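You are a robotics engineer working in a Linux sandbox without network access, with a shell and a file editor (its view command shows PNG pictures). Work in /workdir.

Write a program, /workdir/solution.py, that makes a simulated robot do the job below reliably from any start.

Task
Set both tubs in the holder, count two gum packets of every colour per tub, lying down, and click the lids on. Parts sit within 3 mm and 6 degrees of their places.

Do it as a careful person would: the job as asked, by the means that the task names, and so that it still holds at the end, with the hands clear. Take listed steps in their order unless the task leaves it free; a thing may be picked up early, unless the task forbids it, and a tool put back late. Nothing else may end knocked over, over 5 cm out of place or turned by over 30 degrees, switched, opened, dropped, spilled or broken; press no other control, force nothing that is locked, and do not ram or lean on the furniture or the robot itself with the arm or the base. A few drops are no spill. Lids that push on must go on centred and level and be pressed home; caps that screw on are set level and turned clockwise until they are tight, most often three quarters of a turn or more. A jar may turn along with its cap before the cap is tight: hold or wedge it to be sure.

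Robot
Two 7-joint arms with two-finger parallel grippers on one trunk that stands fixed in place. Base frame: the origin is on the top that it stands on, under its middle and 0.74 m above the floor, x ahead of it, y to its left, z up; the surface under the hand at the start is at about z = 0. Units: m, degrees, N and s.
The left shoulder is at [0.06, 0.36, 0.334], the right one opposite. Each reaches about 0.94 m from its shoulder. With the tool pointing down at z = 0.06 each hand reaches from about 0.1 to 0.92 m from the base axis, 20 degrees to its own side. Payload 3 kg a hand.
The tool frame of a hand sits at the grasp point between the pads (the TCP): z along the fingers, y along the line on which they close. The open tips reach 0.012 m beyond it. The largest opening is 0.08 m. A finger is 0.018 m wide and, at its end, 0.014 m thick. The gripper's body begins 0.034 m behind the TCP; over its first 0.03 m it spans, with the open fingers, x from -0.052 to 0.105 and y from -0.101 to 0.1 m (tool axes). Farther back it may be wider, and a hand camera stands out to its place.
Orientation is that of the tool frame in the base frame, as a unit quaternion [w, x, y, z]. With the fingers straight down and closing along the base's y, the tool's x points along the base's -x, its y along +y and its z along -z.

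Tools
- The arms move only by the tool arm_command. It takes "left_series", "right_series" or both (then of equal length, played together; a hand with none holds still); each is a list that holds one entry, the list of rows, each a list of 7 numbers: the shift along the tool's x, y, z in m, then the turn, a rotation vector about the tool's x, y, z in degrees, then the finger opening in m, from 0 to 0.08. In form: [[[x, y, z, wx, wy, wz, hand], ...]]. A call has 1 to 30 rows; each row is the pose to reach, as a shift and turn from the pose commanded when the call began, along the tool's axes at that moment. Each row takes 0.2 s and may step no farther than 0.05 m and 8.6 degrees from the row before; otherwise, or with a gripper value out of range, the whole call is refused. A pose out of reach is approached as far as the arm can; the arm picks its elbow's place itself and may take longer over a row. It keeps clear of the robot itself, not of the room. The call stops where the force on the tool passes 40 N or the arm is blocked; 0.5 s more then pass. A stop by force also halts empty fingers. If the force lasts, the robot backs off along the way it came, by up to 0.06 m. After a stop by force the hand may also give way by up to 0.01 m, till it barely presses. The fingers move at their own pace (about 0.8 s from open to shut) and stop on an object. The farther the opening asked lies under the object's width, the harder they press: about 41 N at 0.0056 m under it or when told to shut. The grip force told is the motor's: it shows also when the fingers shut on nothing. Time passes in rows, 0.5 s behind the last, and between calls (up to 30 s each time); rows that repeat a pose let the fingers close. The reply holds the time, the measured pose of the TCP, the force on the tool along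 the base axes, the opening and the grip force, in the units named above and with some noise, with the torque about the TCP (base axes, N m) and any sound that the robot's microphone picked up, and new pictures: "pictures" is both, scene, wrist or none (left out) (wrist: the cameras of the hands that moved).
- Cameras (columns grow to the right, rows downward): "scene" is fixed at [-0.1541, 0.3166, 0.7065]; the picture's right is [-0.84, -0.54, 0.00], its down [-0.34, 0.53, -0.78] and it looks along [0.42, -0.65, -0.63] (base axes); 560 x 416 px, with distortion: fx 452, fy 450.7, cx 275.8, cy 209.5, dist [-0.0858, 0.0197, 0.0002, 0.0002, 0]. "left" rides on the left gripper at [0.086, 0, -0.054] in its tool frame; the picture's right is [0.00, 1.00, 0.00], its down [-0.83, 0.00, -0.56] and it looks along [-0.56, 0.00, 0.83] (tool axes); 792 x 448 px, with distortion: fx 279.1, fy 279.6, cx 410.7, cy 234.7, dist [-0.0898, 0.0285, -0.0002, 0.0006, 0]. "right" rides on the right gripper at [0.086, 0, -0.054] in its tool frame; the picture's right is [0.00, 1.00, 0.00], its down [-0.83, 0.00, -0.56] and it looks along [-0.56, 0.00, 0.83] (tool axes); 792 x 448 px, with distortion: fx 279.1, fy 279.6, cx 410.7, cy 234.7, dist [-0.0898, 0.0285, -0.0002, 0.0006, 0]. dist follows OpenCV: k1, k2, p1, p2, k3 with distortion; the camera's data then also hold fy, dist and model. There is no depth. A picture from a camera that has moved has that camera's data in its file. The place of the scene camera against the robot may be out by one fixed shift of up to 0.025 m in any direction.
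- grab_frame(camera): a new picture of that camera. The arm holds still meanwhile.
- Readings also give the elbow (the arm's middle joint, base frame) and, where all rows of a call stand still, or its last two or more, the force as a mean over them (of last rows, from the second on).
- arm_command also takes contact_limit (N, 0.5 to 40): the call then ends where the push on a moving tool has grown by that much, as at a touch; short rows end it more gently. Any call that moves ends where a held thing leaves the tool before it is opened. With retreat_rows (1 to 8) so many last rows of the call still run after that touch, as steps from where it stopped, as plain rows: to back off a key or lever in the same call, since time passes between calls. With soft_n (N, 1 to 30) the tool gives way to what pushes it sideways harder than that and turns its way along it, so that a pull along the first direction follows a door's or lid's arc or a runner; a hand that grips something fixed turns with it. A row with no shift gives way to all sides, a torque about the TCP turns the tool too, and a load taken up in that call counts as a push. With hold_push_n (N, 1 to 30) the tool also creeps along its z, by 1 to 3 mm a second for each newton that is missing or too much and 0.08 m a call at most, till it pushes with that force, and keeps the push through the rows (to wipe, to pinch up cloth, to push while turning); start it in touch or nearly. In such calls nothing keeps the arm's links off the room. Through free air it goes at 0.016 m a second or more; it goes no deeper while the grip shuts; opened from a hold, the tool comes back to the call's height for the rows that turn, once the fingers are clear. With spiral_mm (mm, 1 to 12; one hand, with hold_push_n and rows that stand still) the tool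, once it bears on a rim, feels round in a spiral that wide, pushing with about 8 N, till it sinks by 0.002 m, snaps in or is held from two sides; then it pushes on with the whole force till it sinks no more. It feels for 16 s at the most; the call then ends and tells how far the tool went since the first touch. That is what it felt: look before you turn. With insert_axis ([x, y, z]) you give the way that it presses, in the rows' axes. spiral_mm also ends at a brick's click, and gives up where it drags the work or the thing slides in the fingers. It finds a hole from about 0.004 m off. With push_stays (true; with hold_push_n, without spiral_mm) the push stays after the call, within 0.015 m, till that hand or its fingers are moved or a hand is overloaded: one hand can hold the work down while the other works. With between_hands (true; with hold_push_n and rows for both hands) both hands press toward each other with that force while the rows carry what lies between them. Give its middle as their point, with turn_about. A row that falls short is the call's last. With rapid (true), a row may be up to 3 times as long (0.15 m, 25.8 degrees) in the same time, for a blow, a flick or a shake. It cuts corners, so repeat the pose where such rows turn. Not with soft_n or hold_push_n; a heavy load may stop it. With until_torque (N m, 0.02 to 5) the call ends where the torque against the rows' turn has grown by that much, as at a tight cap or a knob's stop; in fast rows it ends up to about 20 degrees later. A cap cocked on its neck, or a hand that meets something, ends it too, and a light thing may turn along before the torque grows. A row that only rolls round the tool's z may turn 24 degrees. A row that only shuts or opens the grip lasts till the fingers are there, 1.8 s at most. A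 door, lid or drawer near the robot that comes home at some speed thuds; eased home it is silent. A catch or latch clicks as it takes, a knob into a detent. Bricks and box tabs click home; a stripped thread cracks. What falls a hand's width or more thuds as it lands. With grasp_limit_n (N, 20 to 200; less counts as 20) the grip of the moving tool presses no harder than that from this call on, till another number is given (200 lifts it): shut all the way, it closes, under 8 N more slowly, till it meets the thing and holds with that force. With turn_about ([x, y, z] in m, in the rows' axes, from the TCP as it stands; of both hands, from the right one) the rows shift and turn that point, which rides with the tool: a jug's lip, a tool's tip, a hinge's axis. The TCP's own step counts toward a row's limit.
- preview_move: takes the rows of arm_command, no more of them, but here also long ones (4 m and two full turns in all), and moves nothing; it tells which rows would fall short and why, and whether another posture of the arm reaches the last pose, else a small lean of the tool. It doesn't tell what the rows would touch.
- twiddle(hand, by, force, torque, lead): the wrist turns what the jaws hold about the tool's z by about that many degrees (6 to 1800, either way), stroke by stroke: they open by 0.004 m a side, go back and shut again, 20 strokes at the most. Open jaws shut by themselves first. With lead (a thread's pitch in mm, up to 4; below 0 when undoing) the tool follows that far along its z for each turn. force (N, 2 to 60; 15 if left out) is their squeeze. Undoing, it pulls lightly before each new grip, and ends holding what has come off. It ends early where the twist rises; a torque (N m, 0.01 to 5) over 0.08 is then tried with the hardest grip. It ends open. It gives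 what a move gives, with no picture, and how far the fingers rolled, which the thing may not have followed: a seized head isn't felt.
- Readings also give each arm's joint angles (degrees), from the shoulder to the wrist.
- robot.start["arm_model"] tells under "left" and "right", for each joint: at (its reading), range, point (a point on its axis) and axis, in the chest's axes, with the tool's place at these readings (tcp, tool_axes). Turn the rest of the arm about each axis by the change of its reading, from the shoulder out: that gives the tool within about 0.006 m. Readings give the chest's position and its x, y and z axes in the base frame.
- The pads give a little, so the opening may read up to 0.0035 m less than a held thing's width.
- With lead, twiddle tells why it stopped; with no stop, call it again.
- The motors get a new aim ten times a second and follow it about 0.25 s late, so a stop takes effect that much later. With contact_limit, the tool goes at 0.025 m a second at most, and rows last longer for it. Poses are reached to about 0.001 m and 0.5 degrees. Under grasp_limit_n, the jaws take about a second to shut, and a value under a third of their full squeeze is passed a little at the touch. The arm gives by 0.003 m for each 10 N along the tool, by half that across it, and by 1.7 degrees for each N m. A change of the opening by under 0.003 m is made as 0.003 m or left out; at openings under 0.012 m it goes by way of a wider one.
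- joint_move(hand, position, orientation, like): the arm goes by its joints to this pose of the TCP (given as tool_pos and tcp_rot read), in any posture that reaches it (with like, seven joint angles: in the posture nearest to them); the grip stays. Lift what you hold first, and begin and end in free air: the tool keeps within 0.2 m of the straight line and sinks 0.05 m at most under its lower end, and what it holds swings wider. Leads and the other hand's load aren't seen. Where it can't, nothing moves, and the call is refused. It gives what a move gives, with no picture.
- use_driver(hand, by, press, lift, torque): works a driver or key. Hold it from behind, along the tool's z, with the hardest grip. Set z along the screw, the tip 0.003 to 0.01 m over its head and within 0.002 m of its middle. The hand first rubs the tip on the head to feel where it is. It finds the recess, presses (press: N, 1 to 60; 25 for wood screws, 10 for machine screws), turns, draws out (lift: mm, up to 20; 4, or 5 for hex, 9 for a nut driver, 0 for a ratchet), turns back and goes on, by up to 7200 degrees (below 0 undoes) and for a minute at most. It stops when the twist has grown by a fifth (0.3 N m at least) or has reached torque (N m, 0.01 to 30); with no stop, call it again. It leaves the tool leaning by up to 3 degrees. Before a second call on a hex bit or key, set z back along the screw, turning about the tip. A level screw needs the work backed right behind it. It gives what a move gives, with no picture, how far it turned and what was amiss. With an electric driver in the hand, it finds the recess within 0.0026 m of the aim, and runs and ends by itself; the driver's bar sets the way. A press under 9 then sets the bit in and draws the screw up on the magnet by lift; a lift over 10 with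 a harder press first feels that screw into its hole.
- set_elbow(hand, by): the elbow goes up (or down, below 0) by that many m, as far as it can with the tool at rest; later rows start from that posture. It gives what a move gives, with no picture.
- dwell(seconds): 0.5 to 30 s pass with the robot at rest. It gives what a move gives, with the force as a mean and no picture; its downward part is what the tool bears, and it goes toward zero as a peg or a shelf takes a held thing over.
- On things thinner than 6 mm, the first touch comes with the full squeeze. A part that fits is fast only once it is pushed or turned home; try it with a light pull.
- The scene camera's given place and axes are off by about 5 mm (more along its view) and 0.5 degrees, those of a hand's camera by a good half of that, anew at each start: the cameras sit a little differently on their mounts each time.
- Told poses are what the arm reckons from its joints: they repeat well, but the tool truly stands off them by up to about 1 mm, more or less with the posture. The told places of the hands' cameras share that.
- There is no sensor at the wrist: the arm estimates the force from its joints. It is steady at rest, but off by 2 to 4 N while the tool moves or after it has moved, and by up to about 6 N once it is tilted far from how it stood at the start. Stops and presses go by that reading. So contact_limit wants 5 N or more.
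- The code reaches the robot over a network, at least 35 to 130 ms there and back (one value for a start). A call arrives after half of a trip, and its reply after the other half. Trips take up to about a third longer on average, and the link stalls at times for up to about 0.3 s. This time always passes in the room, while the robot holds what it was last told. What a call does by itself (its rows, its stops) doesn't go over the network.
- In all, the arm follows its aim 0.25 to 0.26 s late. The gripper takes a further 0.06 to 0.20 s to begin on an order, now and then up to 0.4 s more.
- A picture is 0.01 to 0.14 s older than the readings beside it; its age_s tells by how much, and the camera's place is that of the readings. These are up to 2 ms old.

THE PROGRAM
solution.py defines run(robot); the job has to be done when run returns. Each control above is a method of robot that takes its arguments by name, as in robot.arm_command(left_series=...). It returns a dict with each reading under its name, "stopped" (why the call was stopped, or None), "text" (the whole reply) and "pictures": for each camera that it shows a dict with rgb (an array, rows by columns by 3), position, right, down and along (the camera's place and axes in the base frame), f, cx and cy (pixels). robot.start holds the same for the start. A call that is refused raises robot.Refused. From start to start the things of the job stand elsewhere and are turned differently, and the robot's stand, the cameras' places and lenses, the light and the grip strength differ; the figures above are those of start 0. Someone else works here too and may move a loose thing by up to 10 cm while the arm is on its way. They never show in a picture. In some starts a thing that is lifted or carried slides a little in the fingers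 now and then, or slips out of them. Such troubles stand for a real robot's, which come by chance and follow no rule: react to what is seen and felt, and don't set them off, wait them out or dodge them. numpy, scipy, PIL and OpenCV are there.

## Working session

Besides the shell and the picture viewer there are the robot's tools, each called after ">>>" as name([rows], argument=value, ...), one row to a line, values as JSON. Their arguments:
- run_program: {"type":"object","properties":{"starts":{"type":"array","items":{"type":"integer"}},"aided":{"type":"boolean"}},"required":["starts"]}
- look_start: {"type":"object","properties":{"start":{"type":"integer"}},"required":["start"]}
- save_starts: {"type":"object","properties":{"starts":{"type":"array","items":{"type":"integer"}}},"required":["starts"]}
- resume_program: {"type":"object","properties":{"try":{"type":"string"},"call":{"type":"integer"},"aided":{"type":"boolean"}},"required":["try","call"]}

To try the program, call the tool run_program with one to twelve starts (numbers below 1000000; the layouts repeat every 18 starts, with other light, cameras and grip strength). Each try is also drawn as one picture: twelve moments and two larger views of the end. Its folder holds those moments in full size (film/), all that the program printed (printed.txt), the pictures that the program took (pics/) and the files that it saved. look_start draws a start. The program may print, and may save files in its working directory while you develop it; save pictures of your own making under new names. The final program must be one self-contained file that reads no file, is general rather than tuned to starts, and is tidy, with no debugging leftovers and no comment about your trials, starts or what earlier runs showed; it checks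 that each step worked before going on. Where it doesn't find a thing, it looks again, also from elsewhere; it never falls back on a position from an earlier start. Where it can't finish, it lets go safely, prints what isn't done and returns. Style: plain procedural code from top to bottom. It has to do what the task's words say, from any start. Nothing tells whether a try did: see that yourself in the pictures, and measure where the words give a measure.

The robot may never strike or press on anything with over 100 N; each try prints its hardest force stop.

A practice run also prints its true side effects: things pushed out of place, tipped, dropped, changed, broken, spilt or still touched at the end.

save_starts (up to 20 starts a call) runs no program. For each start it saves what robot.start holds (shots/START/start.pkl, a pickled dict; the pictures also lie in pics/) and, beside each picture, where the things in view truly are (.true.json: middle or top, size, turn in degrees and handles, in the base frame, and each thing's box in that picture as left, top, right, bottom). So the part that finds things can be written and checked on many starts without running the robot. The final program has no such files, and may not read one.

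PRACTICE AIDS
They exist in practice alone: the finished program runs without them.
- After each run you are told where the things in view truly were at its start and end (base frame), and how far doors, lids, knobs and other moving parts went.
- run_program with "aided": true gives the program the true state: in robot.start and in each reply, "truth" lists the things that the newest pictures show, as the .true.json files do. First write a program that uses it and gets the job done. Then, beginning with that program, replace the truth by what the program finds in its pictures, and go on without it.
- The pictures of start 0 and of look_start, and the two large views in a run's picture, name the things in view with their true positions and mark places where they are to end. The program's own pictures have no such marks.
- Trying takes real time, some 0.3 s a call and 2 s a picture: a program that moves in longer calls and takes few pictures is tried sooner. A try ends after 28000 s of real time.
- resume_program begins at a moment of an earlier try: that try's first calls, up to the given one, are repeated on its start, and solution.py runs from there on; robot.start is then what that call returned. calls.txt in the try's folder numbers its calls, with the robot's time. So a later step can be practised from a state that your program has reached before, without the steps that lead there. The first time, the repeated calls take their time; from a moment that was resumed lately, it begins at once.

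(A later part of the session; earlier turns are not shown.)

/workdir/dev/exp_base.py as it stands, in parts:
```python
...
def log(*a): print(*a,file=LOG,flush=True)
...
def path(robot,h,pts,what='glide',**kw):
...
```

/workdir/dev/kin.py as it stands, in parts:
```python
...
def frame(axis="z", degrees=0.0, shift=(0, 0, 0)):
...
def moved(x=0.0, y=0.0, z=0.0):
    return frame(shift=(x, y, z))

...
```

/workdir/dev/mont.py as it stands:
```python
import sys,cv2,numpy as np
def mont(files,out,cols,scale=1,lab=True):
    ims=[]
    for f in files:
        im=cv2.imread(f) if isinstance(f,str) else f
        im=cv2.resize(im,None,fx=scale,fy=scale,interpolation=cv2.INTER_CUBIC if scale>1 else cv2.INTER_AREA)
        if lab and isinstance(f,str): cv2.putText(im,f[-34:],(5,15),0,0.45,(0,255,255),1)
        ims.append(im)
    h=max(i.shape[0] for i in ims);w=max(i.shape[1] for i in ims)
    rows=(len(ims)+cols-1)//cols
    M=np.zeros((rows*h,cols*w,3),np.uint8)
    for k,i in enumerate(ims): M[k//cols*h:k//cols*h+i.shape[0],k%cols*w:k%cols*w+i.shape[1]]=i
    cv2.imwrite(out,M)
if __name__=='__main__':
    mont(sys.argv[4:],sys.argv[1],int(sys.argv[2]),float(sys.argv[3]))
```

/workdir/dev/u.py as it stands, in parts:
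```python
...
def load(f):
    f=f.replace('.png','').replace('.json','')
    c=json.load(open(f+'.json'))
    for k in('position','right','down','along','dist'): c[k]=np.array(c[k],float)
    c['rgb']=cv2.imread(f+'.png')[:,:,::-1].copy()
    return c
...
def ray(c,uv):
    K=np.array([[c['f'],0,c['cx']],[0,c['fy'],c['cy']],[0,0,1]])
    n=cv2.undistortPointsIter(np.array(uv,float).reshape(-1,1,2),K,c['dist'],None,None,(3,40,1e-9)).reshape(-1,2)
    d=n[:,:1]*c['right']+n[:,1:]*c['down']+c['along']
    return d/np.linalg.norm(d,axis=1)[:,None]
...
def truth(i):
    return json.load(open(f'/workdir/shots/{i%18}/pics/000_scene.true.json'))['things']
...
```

View /workdir/v/a.png

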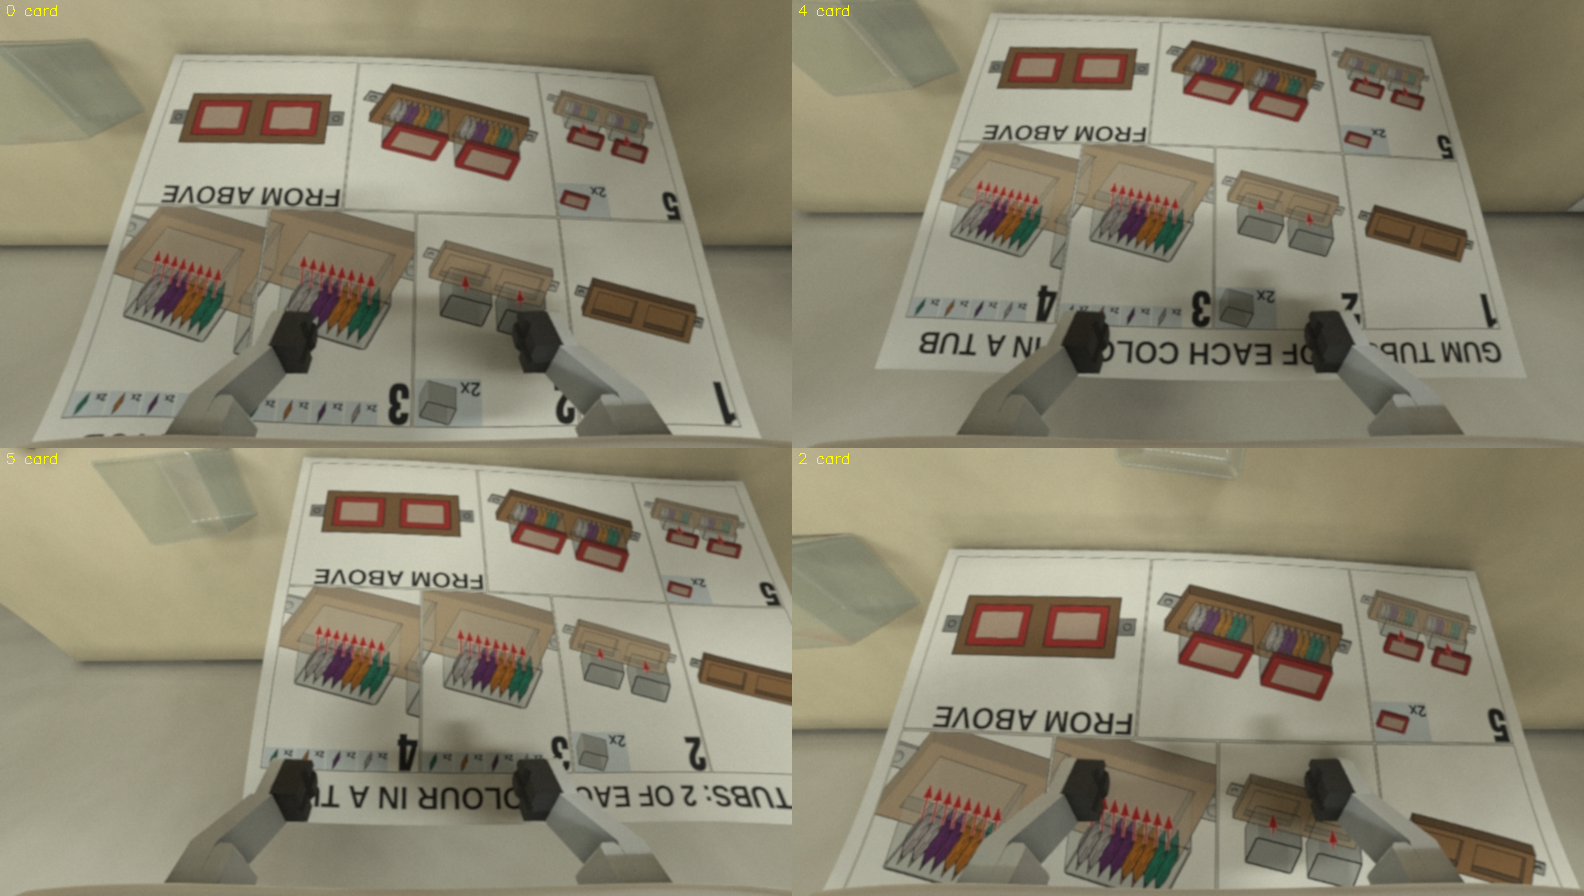

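View /workdir/v/b.png

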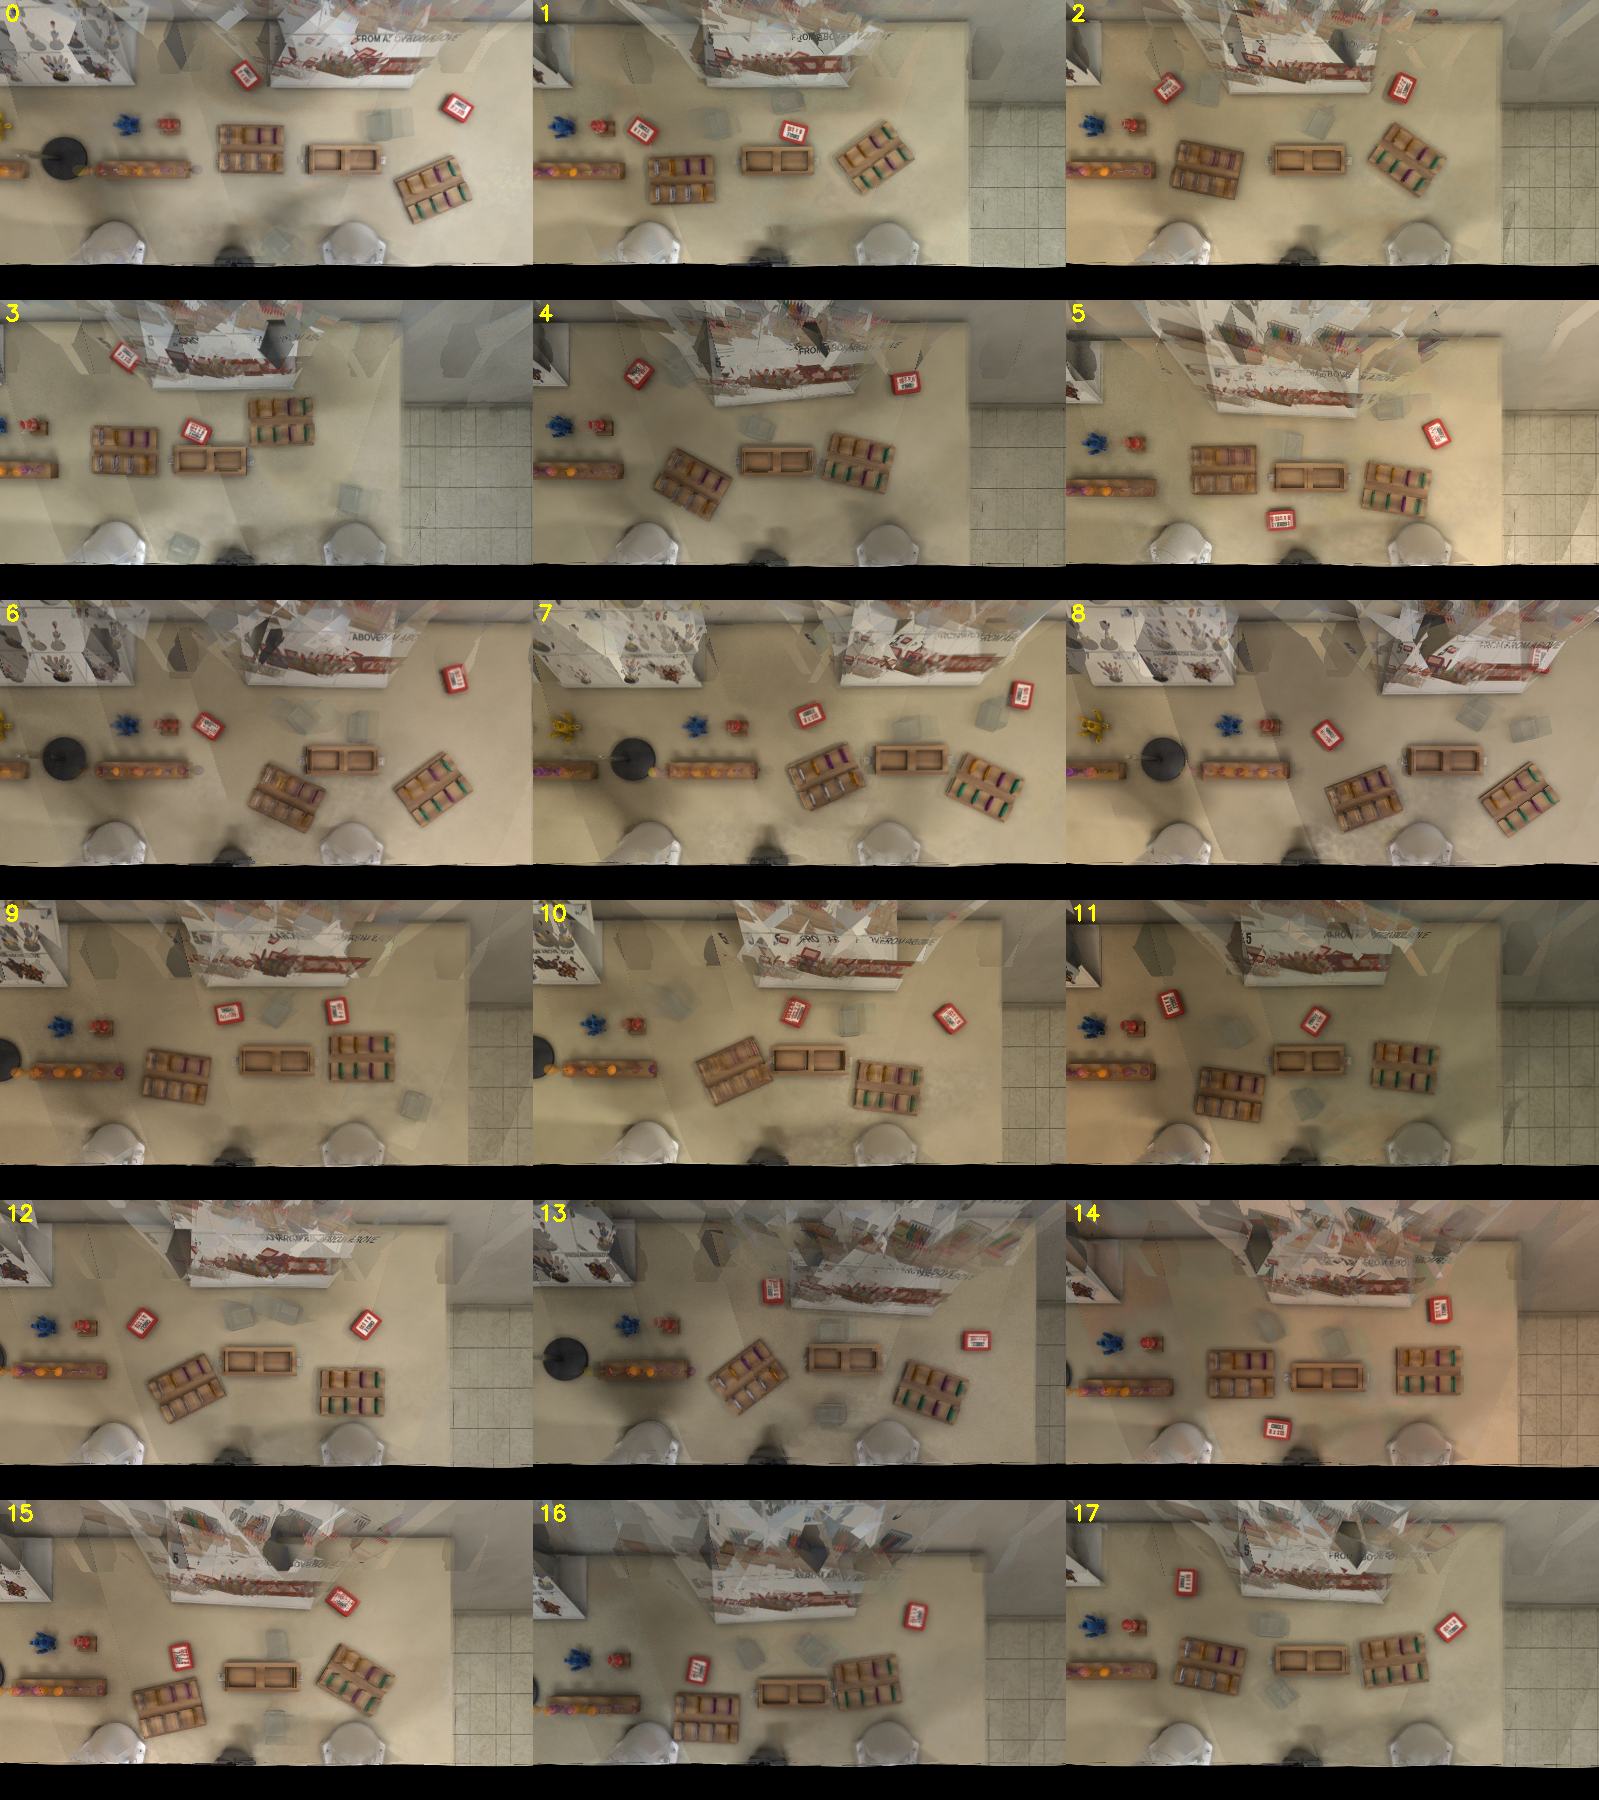

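```bash
cd /workdir && ls runs/009_start41 runs/009_start41/film; python3 - <<'E'
import sys; sys.path.insert(0,'dev')
from u import *
for i in range(18):
    c=load(f'shots/{i}/pics/000_scene'); print(i,c['position'].round(2),c['along'].round(2))
mont([f'shots/{i}/pics/000_scene.png' for i in (1,3,5,7,9,12,13,15,16)],'v/a.png',3)
E
```

```text
runs/009_start41:
calls.txt
film
film.png
log.txt
pics
printed.txt
shots.pkl
solution.py

runs/009_start41/film:
00_0s.png
01_15s.png
02_32s.png
03_49s.png
04_66s.png
05_84s.png
06_102s.png
07_122s.png
08_149s.png
09_177s.png
10_209s.png
11_244s.png
0 [-0.15  0.32  0.71] [ 0.42 -0.65 -0.63]
1 [0.09 0.12 1.1 ] [ 0.12 -0.07 -0.99]
2 [ 0.06 -0.83  0.34] [ 0.45  0.85 -0.28]
3 [0.01 0.08 1.17] [ 0.15 -0.03 -0.99]
4 [ 0.13 -0.73  0.82] [ 0.29  0.6  -0.74]
5 [0.02 0.01 1.08] [ 0.21 -0.03 -0.98]
6 [-0.2   0.33  0.68] [ 0.52 -0.63 -0.58]
7 [0.11 0.09 0.94] [ 0.19 -0.48 -0.86]
8 [-0.09 -0.05  0.88] [ 0.46 -0.3  -0.84]
9 [-0.52 -0.98  0.66] [ 0.59  0.67 -0.45]
10 [-0.1   0.32  0.9 ] [ 0.42 -0.45 -0.79]
11 [-0.08 -0.    1.02] [ 0.4   0.04 -0.92]
12 [-0.1   0.11  1.36] [ 0.27 -0.11 -0.96]
13 [0.02 0.26 0.87] [ 0.29 -0.44 -0.85]
14 [0.05 0.7  0.67] [ 0.4  -0.69 -0.6 ]
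15 [-0.08  0.14  1.09] [ 0.29 -0.17 -0.94]
16 [-0.12  0.05  1.12] [ 0.27  0.03 -0.96]
17 [0.02 0.29 1.07] [ 0.31 -0.27 -0.91]
```

View /workdir/v/a.png

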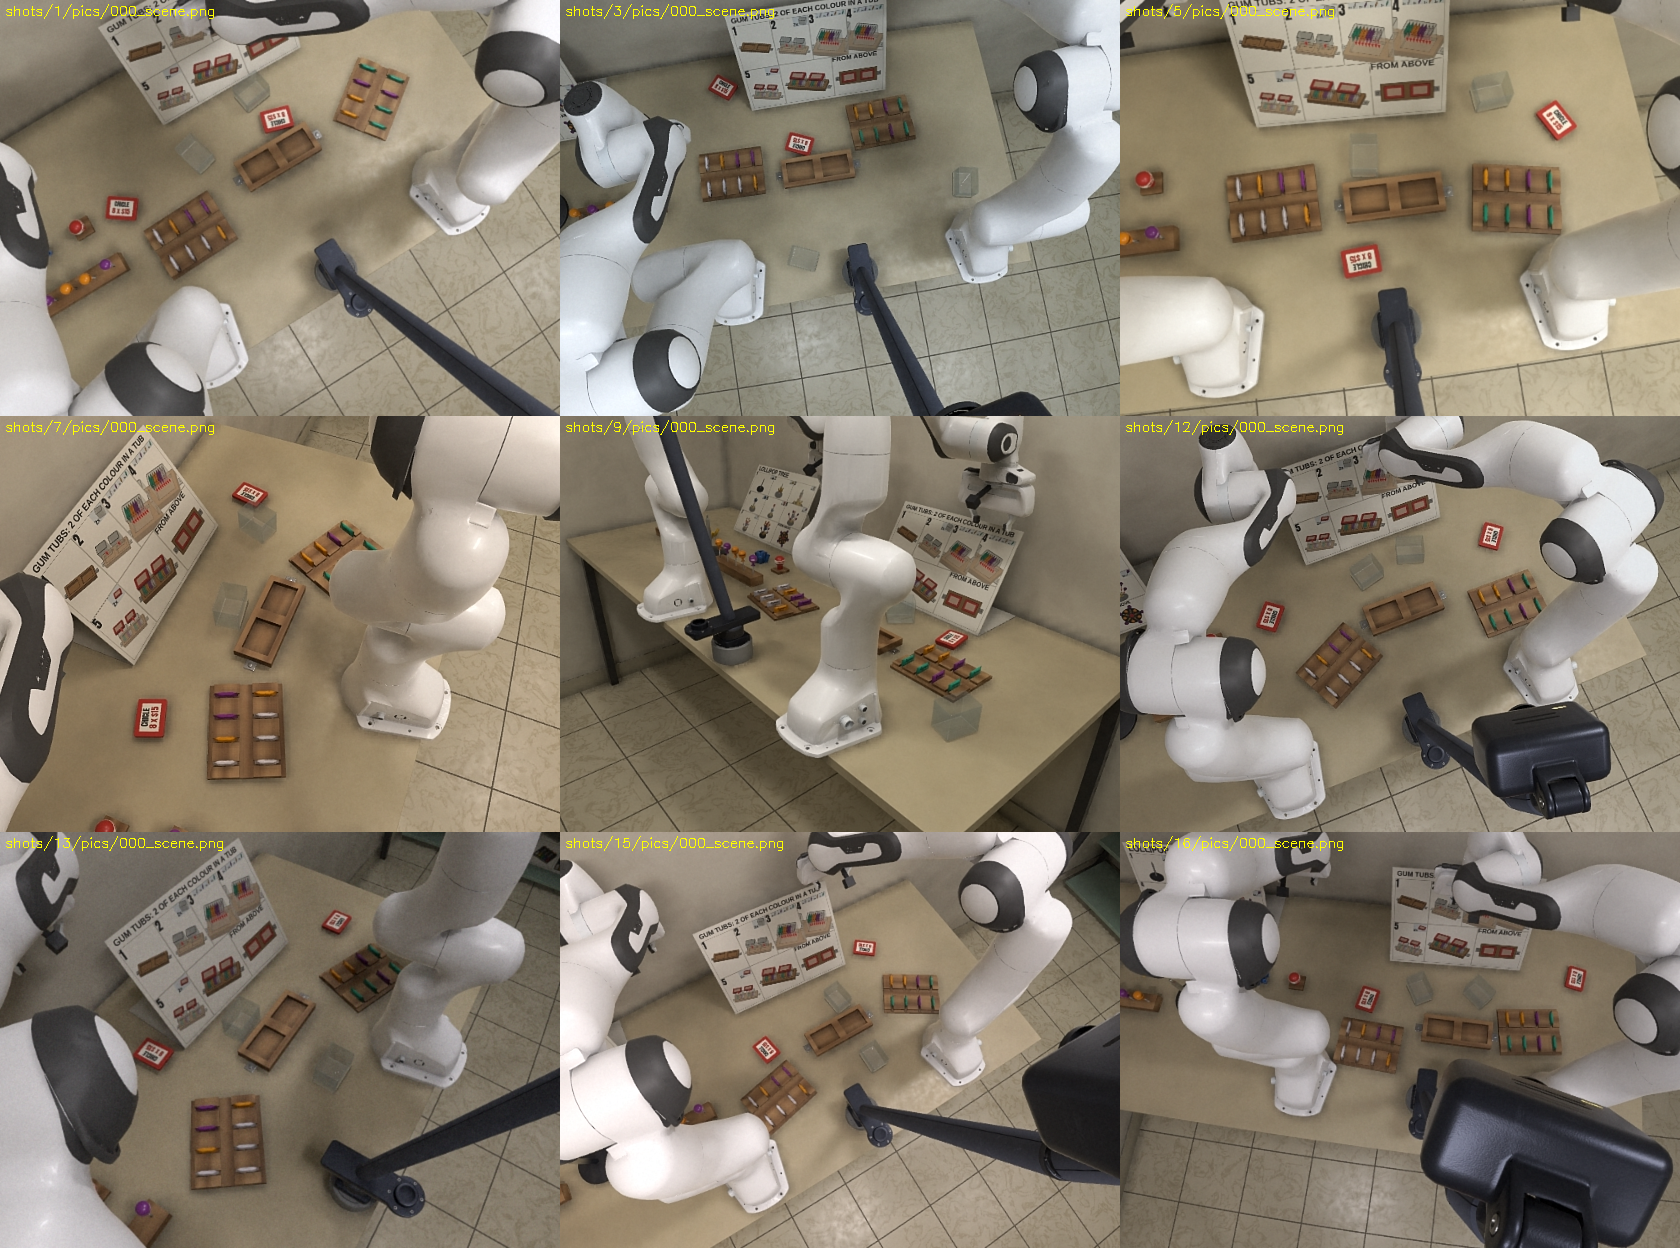

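```bash
cd /workdir && python3 - <<'E'
import sys; sys.path.insert(0,'dev')
from u import *
def tri(obs):
    A=np.zeros((3,3));b=np.zeros(3)
    for i,uv in obs:
        c=load(f'shots/{i}/pics/000_scene'); d=ray(c,uv)[0]; M=np.eye(3)-np.outer(d,d); A+=M; b+=M@c['position']
    return np.linalg.solve(A,b).round(3)
print('tip',tri([(5,(272,289)),(9,(193,193)),(13,(325,314)),(15,(288,255)),(1,(325,241))]))
print('polefoot',tri([(5,(278,322)),(9,(162,197)),(13,(365,334)),(15,(305,283)),(1,(340,272))]))
print('rear',tri([(9,(135,210)),(13,(408,360)),(15,(321,302)),(1,(361,302))]))
# pole as plane intersection
N=[];D=[]
for i,a,b in[(5,(278,322),(287,414)),(9,(162,197),(103,0)),(13,(365,334),(559,265)),(1,(340,272),(545,414))]:
    c=load(f'shots/{i}/pics/000_scene'); n=np.cross(ray(c,a)[0],ray(c,b)[0]); n/=np.linalg.norm(n); N.append(n);D.append(n@c['position'])
N=np.array(N);D=np.array(D)
for z in(0.1,0.4,0.7,1.0): print(z,np.linalg.lstsq(N[:,:2],D-N[:,2]*z,rcond=None)[0].round(3))
ims=[]
for i,box in[(9,(360,0,520,130)),(2,(0,0,560,416)),(14,(0,0,560,416)),(4,(0,0,560,416))]:
    im=cv2.imread(f'shots/{i}/pics/000_scene.png')[box[1]:box[3],box[0]:box[2]]; ims.append(cv2.resize(im,None,fx=700/im.shape[1],fy=700/im.shape[1],interpolation=cv2.INTER_CUBIC))
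mont(ims,'v/a.png',2)
E
```

```text
tip [0.076 0.006 0.137]
polefoot [-0.001  0.008  0.148]
rear [-0.078  0.001  0.141]
0.1 [0.005 0.007]
0.4 [-0.057  0.009]
0.7 [-0.119  0.012]
1.0 [-0.18   0.015]
```

View /workdir/v/a.png

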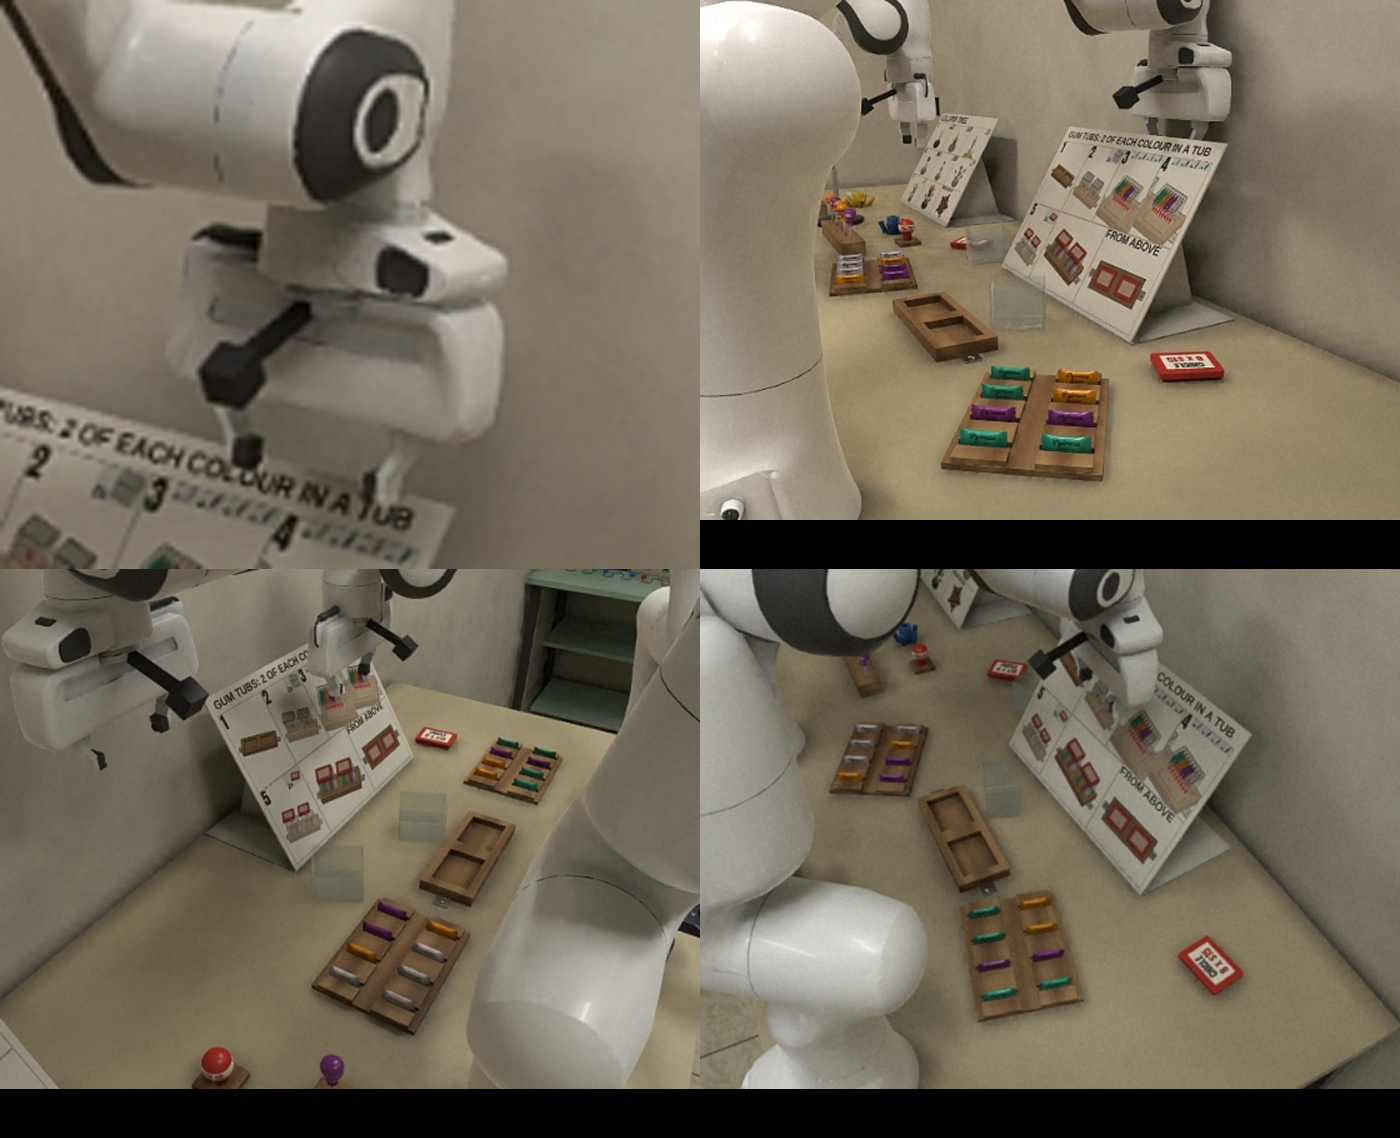

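```bash
cd /workdir && cat > dev/see.py <<'E'


# ---------------------------------------------------------------- pictures

def make_view(hand, picture, tool, opening):
    """A picture as log colours (red/green, green/blue, lightness), with its camera."""
    eye = moved(*picture["position"])
    eye[:3, :3] = Rotation.from_matrix(np.array([picture[k] for k in ("right", "down", "along")]).T).as_matrix()
    light = np.log(cv2.GaussianBlur(picture["rgb"].astype(np.float32), (0, 0), 0.8) + 4)
    tone = np.dstack([light[..., 0] - light[..., 1], light[..., 1] - light[..., 2], light.mean(2)])
    return {"hand": hand, "eye": eye, "tool": tool, "opening": opening, "tone": tone, "dist": picture["dist"],
            "focus": np.array([picture["f"], picture["fy"]]), "middle": np.array([picture["cx"], picture["cy"]])}


def eye_of(view):
    return view["eye"] @ MOUNT[view["hand"]]


def bearings(view, points):
    local = apply(np.linalg.inv(eye_of(view)), points)
    return (local[..., :2] / np.maximum(local[..., 2:], 1e-3)).clip(-9, 9)


def pixels(view, points):
    x, y = np.moveaxis(bearings(view, points), -1, 0)
    k1, k2, p1, p2, k3 = view["dist"]
    r = x * x + y * y
    gain = 1 + r * (k1 + r * (k2 + r * k3))
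    bent = np.stack([x * gain + 2 * p1 * x * y + p2 * (r + 2 * x * x), y * gain + p1 * (r + 2 * y * y) + 2 * p2 * x * y], -1)
    return (bent * view["focus"] + view["middle"]).clip(-9999, 9999)


def tones(view, at):
    """Colours at these pixels, relative to the bare table; NaN where the picture shows nothing."""
    flat = at.reshape(-1, at.shape[-2], 2).astype(np.float32)
    if flat.size == 0:
        return np.zeros(at.shape[:-1] + (3,))
    found = cv2.remap(view["tone"], flat[..., 0], flat[..., 1], cv2.INTER_LINEAR, borderValue=(np.nan,) * 3)
    return found.reshape(at.shape[:-1] + (3,)) - TABLE_TONE[view["hand"]]


def without(view, solids, grow=3):
    """The view with these convex solids (each given by its corners) blanked out."""
    hidden = np.zeros(view["tone"].shape[:2], np.uint8)
    for corners in solids:
        between = corners[:, None, None] + (corners - corners[:, None])[:, :, None] * np.linspace(0, 0.5, 4)[:, None]
        hull = cv2.convexHull(pixels(view, between.reshape(-1, 3)).astype(np.int32))
        cv2.fillConvexPoly(hidden, hull, 1)
    hidden = cv2.dilate(hidden, np.ones((2 * grow + 1,) * 2, np.uint8))
    return {**view, "tone": np.where(hidden[..., None] > 0, np.float32("nan"), view["tone"])}


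def without_hand(view):
    half = view["opening"] / 2
    finger = np.array([(x, half + y, z) for x in (-0.0105, 0.0105) for y, z in FINGER_PROFILE])
    body = np.array([(x, y, -0.037) for x in (-0.03, 0.02) for y in (-0.2, 0.2)] + [(0.03, -0.2, -0.06), (0.03, 0.2, -0.06)])
    view = without(view, [apply(view["tool"], finger * (1, side, 1)) for side in (1, -1)], 2)
    view["tone"][int(pixels(view, apply(view["tool"], (0.02, 0, -0.034)))[1]) - 12:] = np.nan
    return view


# ---------------------------------------------------------------- outlines

def match_outline(view, pose, shape, cue, reach):
    """Looks for the edge of a convex shape in the picture, within reach pixels of where the pose puts it."""
    flat = bearings(view, apply(pose, shape))
    hull = cv2.convexHull(flat.astype(np.float32), returnPoints=False)[:, 0]
    points, along = [], []
    for i, j in zip(hull, np.roll(hull, -1)):
        count = int(min(np.linalg.norm(flat[j] - flat[i]) * view["focus"][0] / 3, 60))
        points += [shape[i] + (shape[j] - shape[i]) * k / (count + 1) for k in range(1, count + 1)]
        along += [(shape[j] - shape[i]) * 1e-3] * count
    points, along = np.reshape(points, (-1, 3)), np.reshape(along, (-1, 3))
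    at = pixels(view, apply(pose, points))
    ahead = pixels(view, apply(pose, points + along)) - at
    ahead /= np.linalg.norm(ahead, axis=1, keepdims=True) + 1e-12
    inward = np.c_[-ahead[:, 1], ahead[:, 0]]
    steps = np.arange(-reach - 1.5, reach + 1.6, 0.5)
    profile = sum(tones(view, (at + side * ahead)[:, None] + steps[:, None] * inward[:, None]) for side in (-1.5, 0, 1.5)) @ cue / 3
    rise = profile[:, 4:] - profile[:, :-4]
    seen = np.isfinite(rise).all(1)
    points, at, inward, rise = points[seen], at[seen], inward[seen], rise[seen]
    steps = steps[2:-2]
    peak = np.argmax((rise * (1 - 0.3 * (steps / reach) ** 2))[:, 1:-1], 1) + 1
    before, top, after = (rise[np.arange(len(peak)), peak + k] for k in (-1, 0, 1))
    offset = steps[peak] + 0.25 * ((after - before) / np.maximum(2 * top - before - after, 1e-6)).clip(-1, 1)
    return {"view": view, "points": points, "inward": inward, "target": at + offset[:, None] * inward, "weight": top.clip(0, 1)}


def misses(match, pose):
    return ((pixels(match["view"], apply(pose, match["points"])) - match["target"]) * match["inward"]).sum(1)


def fit_outline(views, pose, outlines, freedom=ON_TABLE, reaches=(8, 4, 2)):
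    """Moves the pose till its outlines lie on the pictures' edges; also gives the share of them that does."""
    free = np.flatnonzero(freedom)
    spread = np.array(freedom, float)[free]
    change = np.zeros(len(free))

    def posed(change):
        return pose @ nudge(np.eye(6)[:, free] @ change)

    for reach in reaches:
        matches = [match_outline(view, posed(change), shape, np.array(cue), reach) for view in views for shape, cue in outlines]
        matches = [match for match in matches if len(match["points"])]
        if sum(len(match["points"]) for match in matches) < 12:
            return pose, 0.0
        change = least_squares(lambda c: np.concatenate([misses(m, posed(c)) * m["weight"] for m in matches] + [c / spread]),
                               change, loss="cauchy", f_scale=max(reach / 4, 0.5), xtol=1e-3, ftol=1e-4).x
    good = [m["weight"] * (abs(misses(m, posed(change))) < 1.2) for m in matches]
    return posed(change), float(np.concatenate(good).mean())


def calibrate(hand, views):
    """Finds how the camera sits on its mount from the open finger pads, and the table's colour in it."""
    views = [view for view in views if view["hand"] == hand]
    change = np.zeros(6)

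    def errors(change):
        MOUNT[hand] = nudge(change)
        return np.concatenate([misses(m, m["view"]["tool"]) * m["weight"] * (abs(m["points"][:, 1]) > 0.042) for m in matches]
                              + [change / (2.5, 2.5, 2.5, 0.03, 0.03, 0.1)])

    for reach in (16, 8, 4, 2):
        MOUNT[hand] = nudge(change)
        matches = [match_outline(view, view["tool"], OPEN_PAD * (1, side, 1), np.array([0, 0, -2.5]), reach) for view in views for side in (1, -1)]
        change = least_squares(errors, change, loss="soft_l1").x
    MOUNT[hand] = nudge(change)
    top = grid(np.arange(0.12, 0.45, 0.01), np.arange(-0.45, 0.6, 0.01))
    TABLE_TONE[hand] = np.zeros(3)
    TABLE_TONE[hand] = np.nanmedian([tones(view, pixels(view, top)) for view in views], axis=(0, 1, 2))


# ---------------------------------------------------------------- searching the table

def grid(xs, ys, z=0.0):
    return np.stack(np.meshgrid(xs, ys, [z], indexing="ij"), -1)[:, :, 0]


def likeness(tone, look):
    """0 to 1: how much a colour, taken relative to the table, is that of a kind of thing."""
    red, yellow, light = np.moveaxis(tone, -1, 0)
    value = {
        "wood": lambda: 4 * abs(red) + 4 * yellow.clip(0) + 2 * (-yellow - 0.15).clip(0),
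        "clear": lambda: np.minimum(-9 * (red + yellow), 4 + 15 * np.minimum(red, yellow)),
        "card": lambda: -8 * (red + yellow),
        "red": lambda: np.minimum(2 * red - 0.5, 2 - 3 * abs(yellow)),
        "green": lambda: -2.5 * red - 0.4,
        "orange": lambda: 2.5 * yellow - 0.7,
        "purple": lambda: np.minimum(-2.5 * yellow - 0.4, 5 * red),
        "white": lambda: np.minimum(np.minimum(-7 * yellow, 1.5 - 5 * abs(red + 0.04)), 1.2 + 3 * light),
        "odd": lambda: np.maximum(5 * np.hypot(red, yellow) - 0.5, -2 * light - 1.2),
    }[look]()
    return value.clip(0, 1)


def search(views, kind, area):
    """Poses at which a rectangle of the kind's size and look stands out from the table, the best first."""
    model = MODELS[kind]
    step = min(model["size"][1] / 8, 0.003)
    xs, ys = np.arange(area[0], area[1], step), np.arange(area[2], area[3], step)
    layers = np.array([likeness(tones(view, pixels(view, grid(xs, ys, z))), model["look"]) for view in views for z in model["levels"]])
    seen = np.isfinite(layers).sum(0)
    rank = (np.maximum(seen - 1, 0) * model["quantile"]).astype(int)
    chart = np.nan_to_num(np.take_along_axis(np.sort(layers, 0), rank[None], 0)[0]).astype(np.float32)
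    half, band = np.array(model["size"][:2]) / 2, model["band"]
    span = int((np.hypot(*half) + 0.012) / step) + 1
    offsets = grid(*[np.arange(-span, span + 1) * step] * 2)
    yaws, scores = np.arange(0, 180, 7.5), []
    for yaw in yaws:
        local = apply(frame("z", -yaw), offsets)[..., :2]
        sides = []
        for axis in (0, 1):
            for sign in (1, -1):
                out = sign * local[..., axis] - half[axis]
                beside = abs(local[..., 1 - axis]) < half[1 - axis]
                inner, outer = beside & (out < 0) & (out > -band), beside & (out > 0.002) & (out < 0.012)
                sides.append(cv2.filter2D(chart, -1, (inner / inner.sum() - outer / outer.sum()).astype(np.float32)))
        scores.append(0.6 * np.mean(sides, 0) + 0.4 * np.min(sides, 0))
    best, turn = np.max(scores, 0), np.argmax(scores, 0)
    found = []
    while len(found) < 6 and best.max() > 0.12:
        i, j = np.unravel_index(best.argmax(), best.shape)
        found.append((frame("z", yaws[turn[i, j]], (xs[i], ys[j], 0)), float(best[i, j])))
        best[np.hypot(*np.meshgrid(xs - xs[i], ys - ys[j], indexing="ij")) < max(half[1], 0.015)] = 0
    return found


def nearest(views, pose, count=3):
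    return sorted(views, key=lambda view: np.linalg.norm(view["eye"][:3, 3] - pose[:3, 3]))[:count]


def find(views, kind, area=WORK_AREA):
    """All things of a kind that the views show, the surest first."""
    found = []
    for guess, score in search(views, kind, area):
        pose, support = fit_outline(nearest(views, guess), guess, MODELS[kind]["outlines"])
        found.append({"kind": kind, "pose": pose, "sure": support, "score": score})
    return sorted(found, key=lambda thing: -thing["sure"] - thing["score"])
E
cat > dev/head.py <<'E'
import cv2
import numpy as np
from scipy.optimize import least_squares
from scipy.spatial.transform import Rotation
E
python3 - <<'E'
import re
k=open('/workdir/dev/kin.py').read()
k=k.split('\n',3)[3]
open('/workdir/dev/kin1.py','w').write(k)
E
cat > dev/geo.py <<'E'

def apply(pose, points):
    return np.asarray(points) @ pose[:3, :3].T + pose[:3, 3]


def nudge(change):
    """A small change of pose: a shift in mm and a rotation vector in degrees."""
    pose = moved(*np.asarray(change[:3]) / 1000)
    pose[:3, :3] = cv2.Rodrigues(np.radians(np.asarray(change[3:], float)))[0]
    return pose


def block(length, width, low, high):
    return np.array([(x * length / 2, y * width / 2, z) for x in (1, -1) for y in (1, -1) for z in {low, high}])

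MOUNT = {"left": np.eye(4), "right": np.eye(4)}
TABLE_TONE = {"left": np.zeros(3), "right": np.zeros(3)}
OPEN_PAD = np.array([(x, y, z) for x in (-9.45, 9.45) for y in (41, 48.93) for z in (-4.85, 9.1)]) / 1000
FINGER_PROFILE = ((0, 0.0105), (0.011, 0.0105), (0.027, -0.036), (0.002, -0.036), (0, -0.006))
ON_TABLE = (30, 30, 0, 0, 0, 20)
WORK_AREA = (-0.04, 0.72, -0.95, 0.75)
WOOD_EDGE, TUB_EDGE = (10, 10, 0), (-15, -15, 0)
MODELS = {
    "rack": {"size": (0.188, 0.146, 0.014), "look": "wood", "levels": (0.01,), "quantile": 0.5, "band": 0.04,
             "outlines": [(np.r_[block(0.188, 0.146, 0, 0.008), block(0.188, 0.128, 0, 0.014)], WOOD_EDGE)]},
    "holder": {"size": (0.212, 0.086, 0.02), "look": "wood", "levels": (0.012,), "quantile": 0.5, "band": 0.03,
               "outlines": [(block(0.212, 0.086, 0, 0.02), WOOD_EDGE)]},
    "tub": {"size": (0.078, 0.058, 0.066), "look": "clear", "levels": (0.005, 0.06), "quantile": 0.15, "band": 0.025,
            "outlines": [(block(0.078, 0.058, 0, 0.066), TUB_EDGE)]},
    "lid": {"size": (0.078, 0.058, 0.016), "look": "red", "levels": (0.014,), "quantile": 0.5, "band": 0.009,
            "outlines": [(block(0.078, 0.058, 0.0075, 0.0155), (2, 0, 0)), (block(0.06, 0.04, 0.016, 0.016), (-2, 0, 0))]},
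}
E
cat > dev/ld.py <<'E'
import sys,warnings,time; sys.path.insert(0,'/workdir/dev')
from u import load,proj,ray,ortho,survey,truth,shots,show,mont,pickle,glob,json
for f in ('head','kin1','geo','see'): exec(open(f'/workdir/dev/{f}.py').read())
np.set_printoptions(precision=3,suppress=True,linewidth=170)
def sviews(i):
    out=[]
    for h,p,pos,q,j in pickle.load(open(glob.glob(f'/workdir/runs/00[45]_start{i}/log.pkl')[0],'rb')):
        T=moved(*pos); T[:3,:3]=Rotation.from_quat([*q[1:],q[0]]).as_matrix(); v=make_view(h,p,T,0.08); v['rgb']=p['rgb']; out.append(v)
    for h in MOUNT: calibrate(h,out)
    return [without_hand(v) for v in out]
def xyy(T): return '(%.4f %.4f %5.1f)'%(T[0,3],T[1,3],np.degrees(np.arctan2(T[1,0],T[0,0]))%180)
def pic(v):
    im=v['rgb'][:,:,::-1].copy(); im[np.isnan(v['tone'][...,0])]//=2; return im
def draw(im,v,T,shape,col=(0,255,0),s=1):
    P=apply(T,shape); h=cv2.convexHull(bearings(v,P).astype(np.float32),returnPoints=False)[:,0]
    Q=np.concatenate([np.linspace(P[i],P[j],10) for i,j in zip(h,np.roll(h,-1))])
    cv2.polylines(im,[(((pixels(v,Q)+.5)*s-.5)*8).astype(np.int32)],True,col,1,cv2.LINE_AA,3)
E
cat > dev/t1.py <<'E'
exec(open('/workdir/dev/ld.py').read())
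for i in map(int,sys.argv[1:]):
    V=sviews(i); print('start',i,[t['centre'][:2]+[t['yaw']%180] for t in truth(i) if 'tub' in t['name']])
    for kind in MODELS:
        t=time.time(); F=find(V,kind)
        print('  ',kind,'%.1fs'%(time.time()-t),' '.join(xyy(f['pose'])+'%.2f/%.2f'%(f['score'],f['sure']) for f in F[:4]))
mont([pic(v) for v in V[:4]],'v/a.png',2)
E
python3 dev/t1.py 0 10 5
```

```text
start 0 [[0.068, -0.132, 43.0], [0.418, -0.436, 5.0]]
   rack 1.3s (0.2305 -0.6005 113.4)0.63/0.94 (0.3523 -0.0540  89.1)0.62/0.90 (0.3575 0.7459   0.0)0.27/0.32 (0.3577 0.3719 178.2)0.28/0.25
   holder 1.3s (0.3205 -0.3299  90.0)0.62/0.98 (0.3797 -0.0421  89.1)0.36/0.49 (0.3233 -0.0410  89.0)0.28/0.48 (0.2524 -0.5750 113.4)0.26/0.41
   tub 1.4s (0.3350 0.4790  10.2)0.60/0.26 (0.0676 -0.1320  42.0)0.50/0.34 (0.6555 -0.3019  48.5)0.51/0.29 (0.5759 0.5733  89.7)0.41/0.38
   lid 1.4s (0.5701 -0.0392  38.9)0.67/0.87 (0.4752 -0.6700  58.3)0.63/0.90 (0.5578 -0.0491  39.1)0.16/0.41 (0.6013 -0.0788  38.4)0.13/0.36
start 10 [[0.482, 0.265, 39.0], [0.432, -0.248, 5.0]]
   rack 1.3s (0.2377 -0.3649  83.6)0.62/0.97 (0.2872 0.0959 114.6)0.61/0.83 (0.3188 0.0270 114.6)0.25/0.38 (0.3586 0.4101   0.5)0.27/0.30
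   holder 1.2s (0.3197 -0.1287  90.0)0.55/0.94 (0.3090 0.1197 114.7)0.39/0.47 (0.5298 -0.1052 151.4)0.33/0.26 (0.3038 -0.0402 103.1)0.26/0.24
   tub 1.4s (0.4826 0.2646  39.4)0.62/0.55 (0.4334 -0.2502   6.0)0.50/0.48 (0.3294 0.6772 134.7)0.39/0.29 (0.6588 -0.0719 120.2)0.45/0.20
   lid 1.4s (0.4613 -0.0875 157.0)0.83/0.95 (0.4433 -0.5478  40.4)0.71/0.96 (0.4459 -0.0810 157.5)0.15/0.46 (0.4834 -0.0968 156.8)0.15/0.40
start 5 [[0.362, 0.022, 173.0], [0.473, -0.271, 96.0]]
   rack 1.3s (0.2328 -0.2905  80.2)0.68/0.91 (0.2904 0.2266  90.7)0.61/0.87 (0.3048 0.5084   0.5)0.29/0.37 (0.3058 0.6711 179.9)0.30/0.24
   holder 1.3s (0.2690 -0.0298  90.0)0.58/0.99 (0.3192 0.2388  91.0)0.37/0.58 (0.2617 0.2383  90.7)0.30/0.48 (0.2137 0.0360 171.6)0.38/0.25
   tub 1.1s (0.4725 -0.2685  92.3)0.54/0.48 (0.3525 0.0211 177.7)0.55/0.38 (0.7010 0.1342  32.1)0.45/0.20 (0.6983 -0.0364  45.6)0.51/0.12
   lid 1.1s (0.3968 -0.4110  27.3)0.70/0.89 (0.1411 0.0542  93.8)0.61/0.82 (0.4138 -0.4022  27.6)0.14/0.40 (0.3749 -0.3664  27.6)0.14/0.20
```

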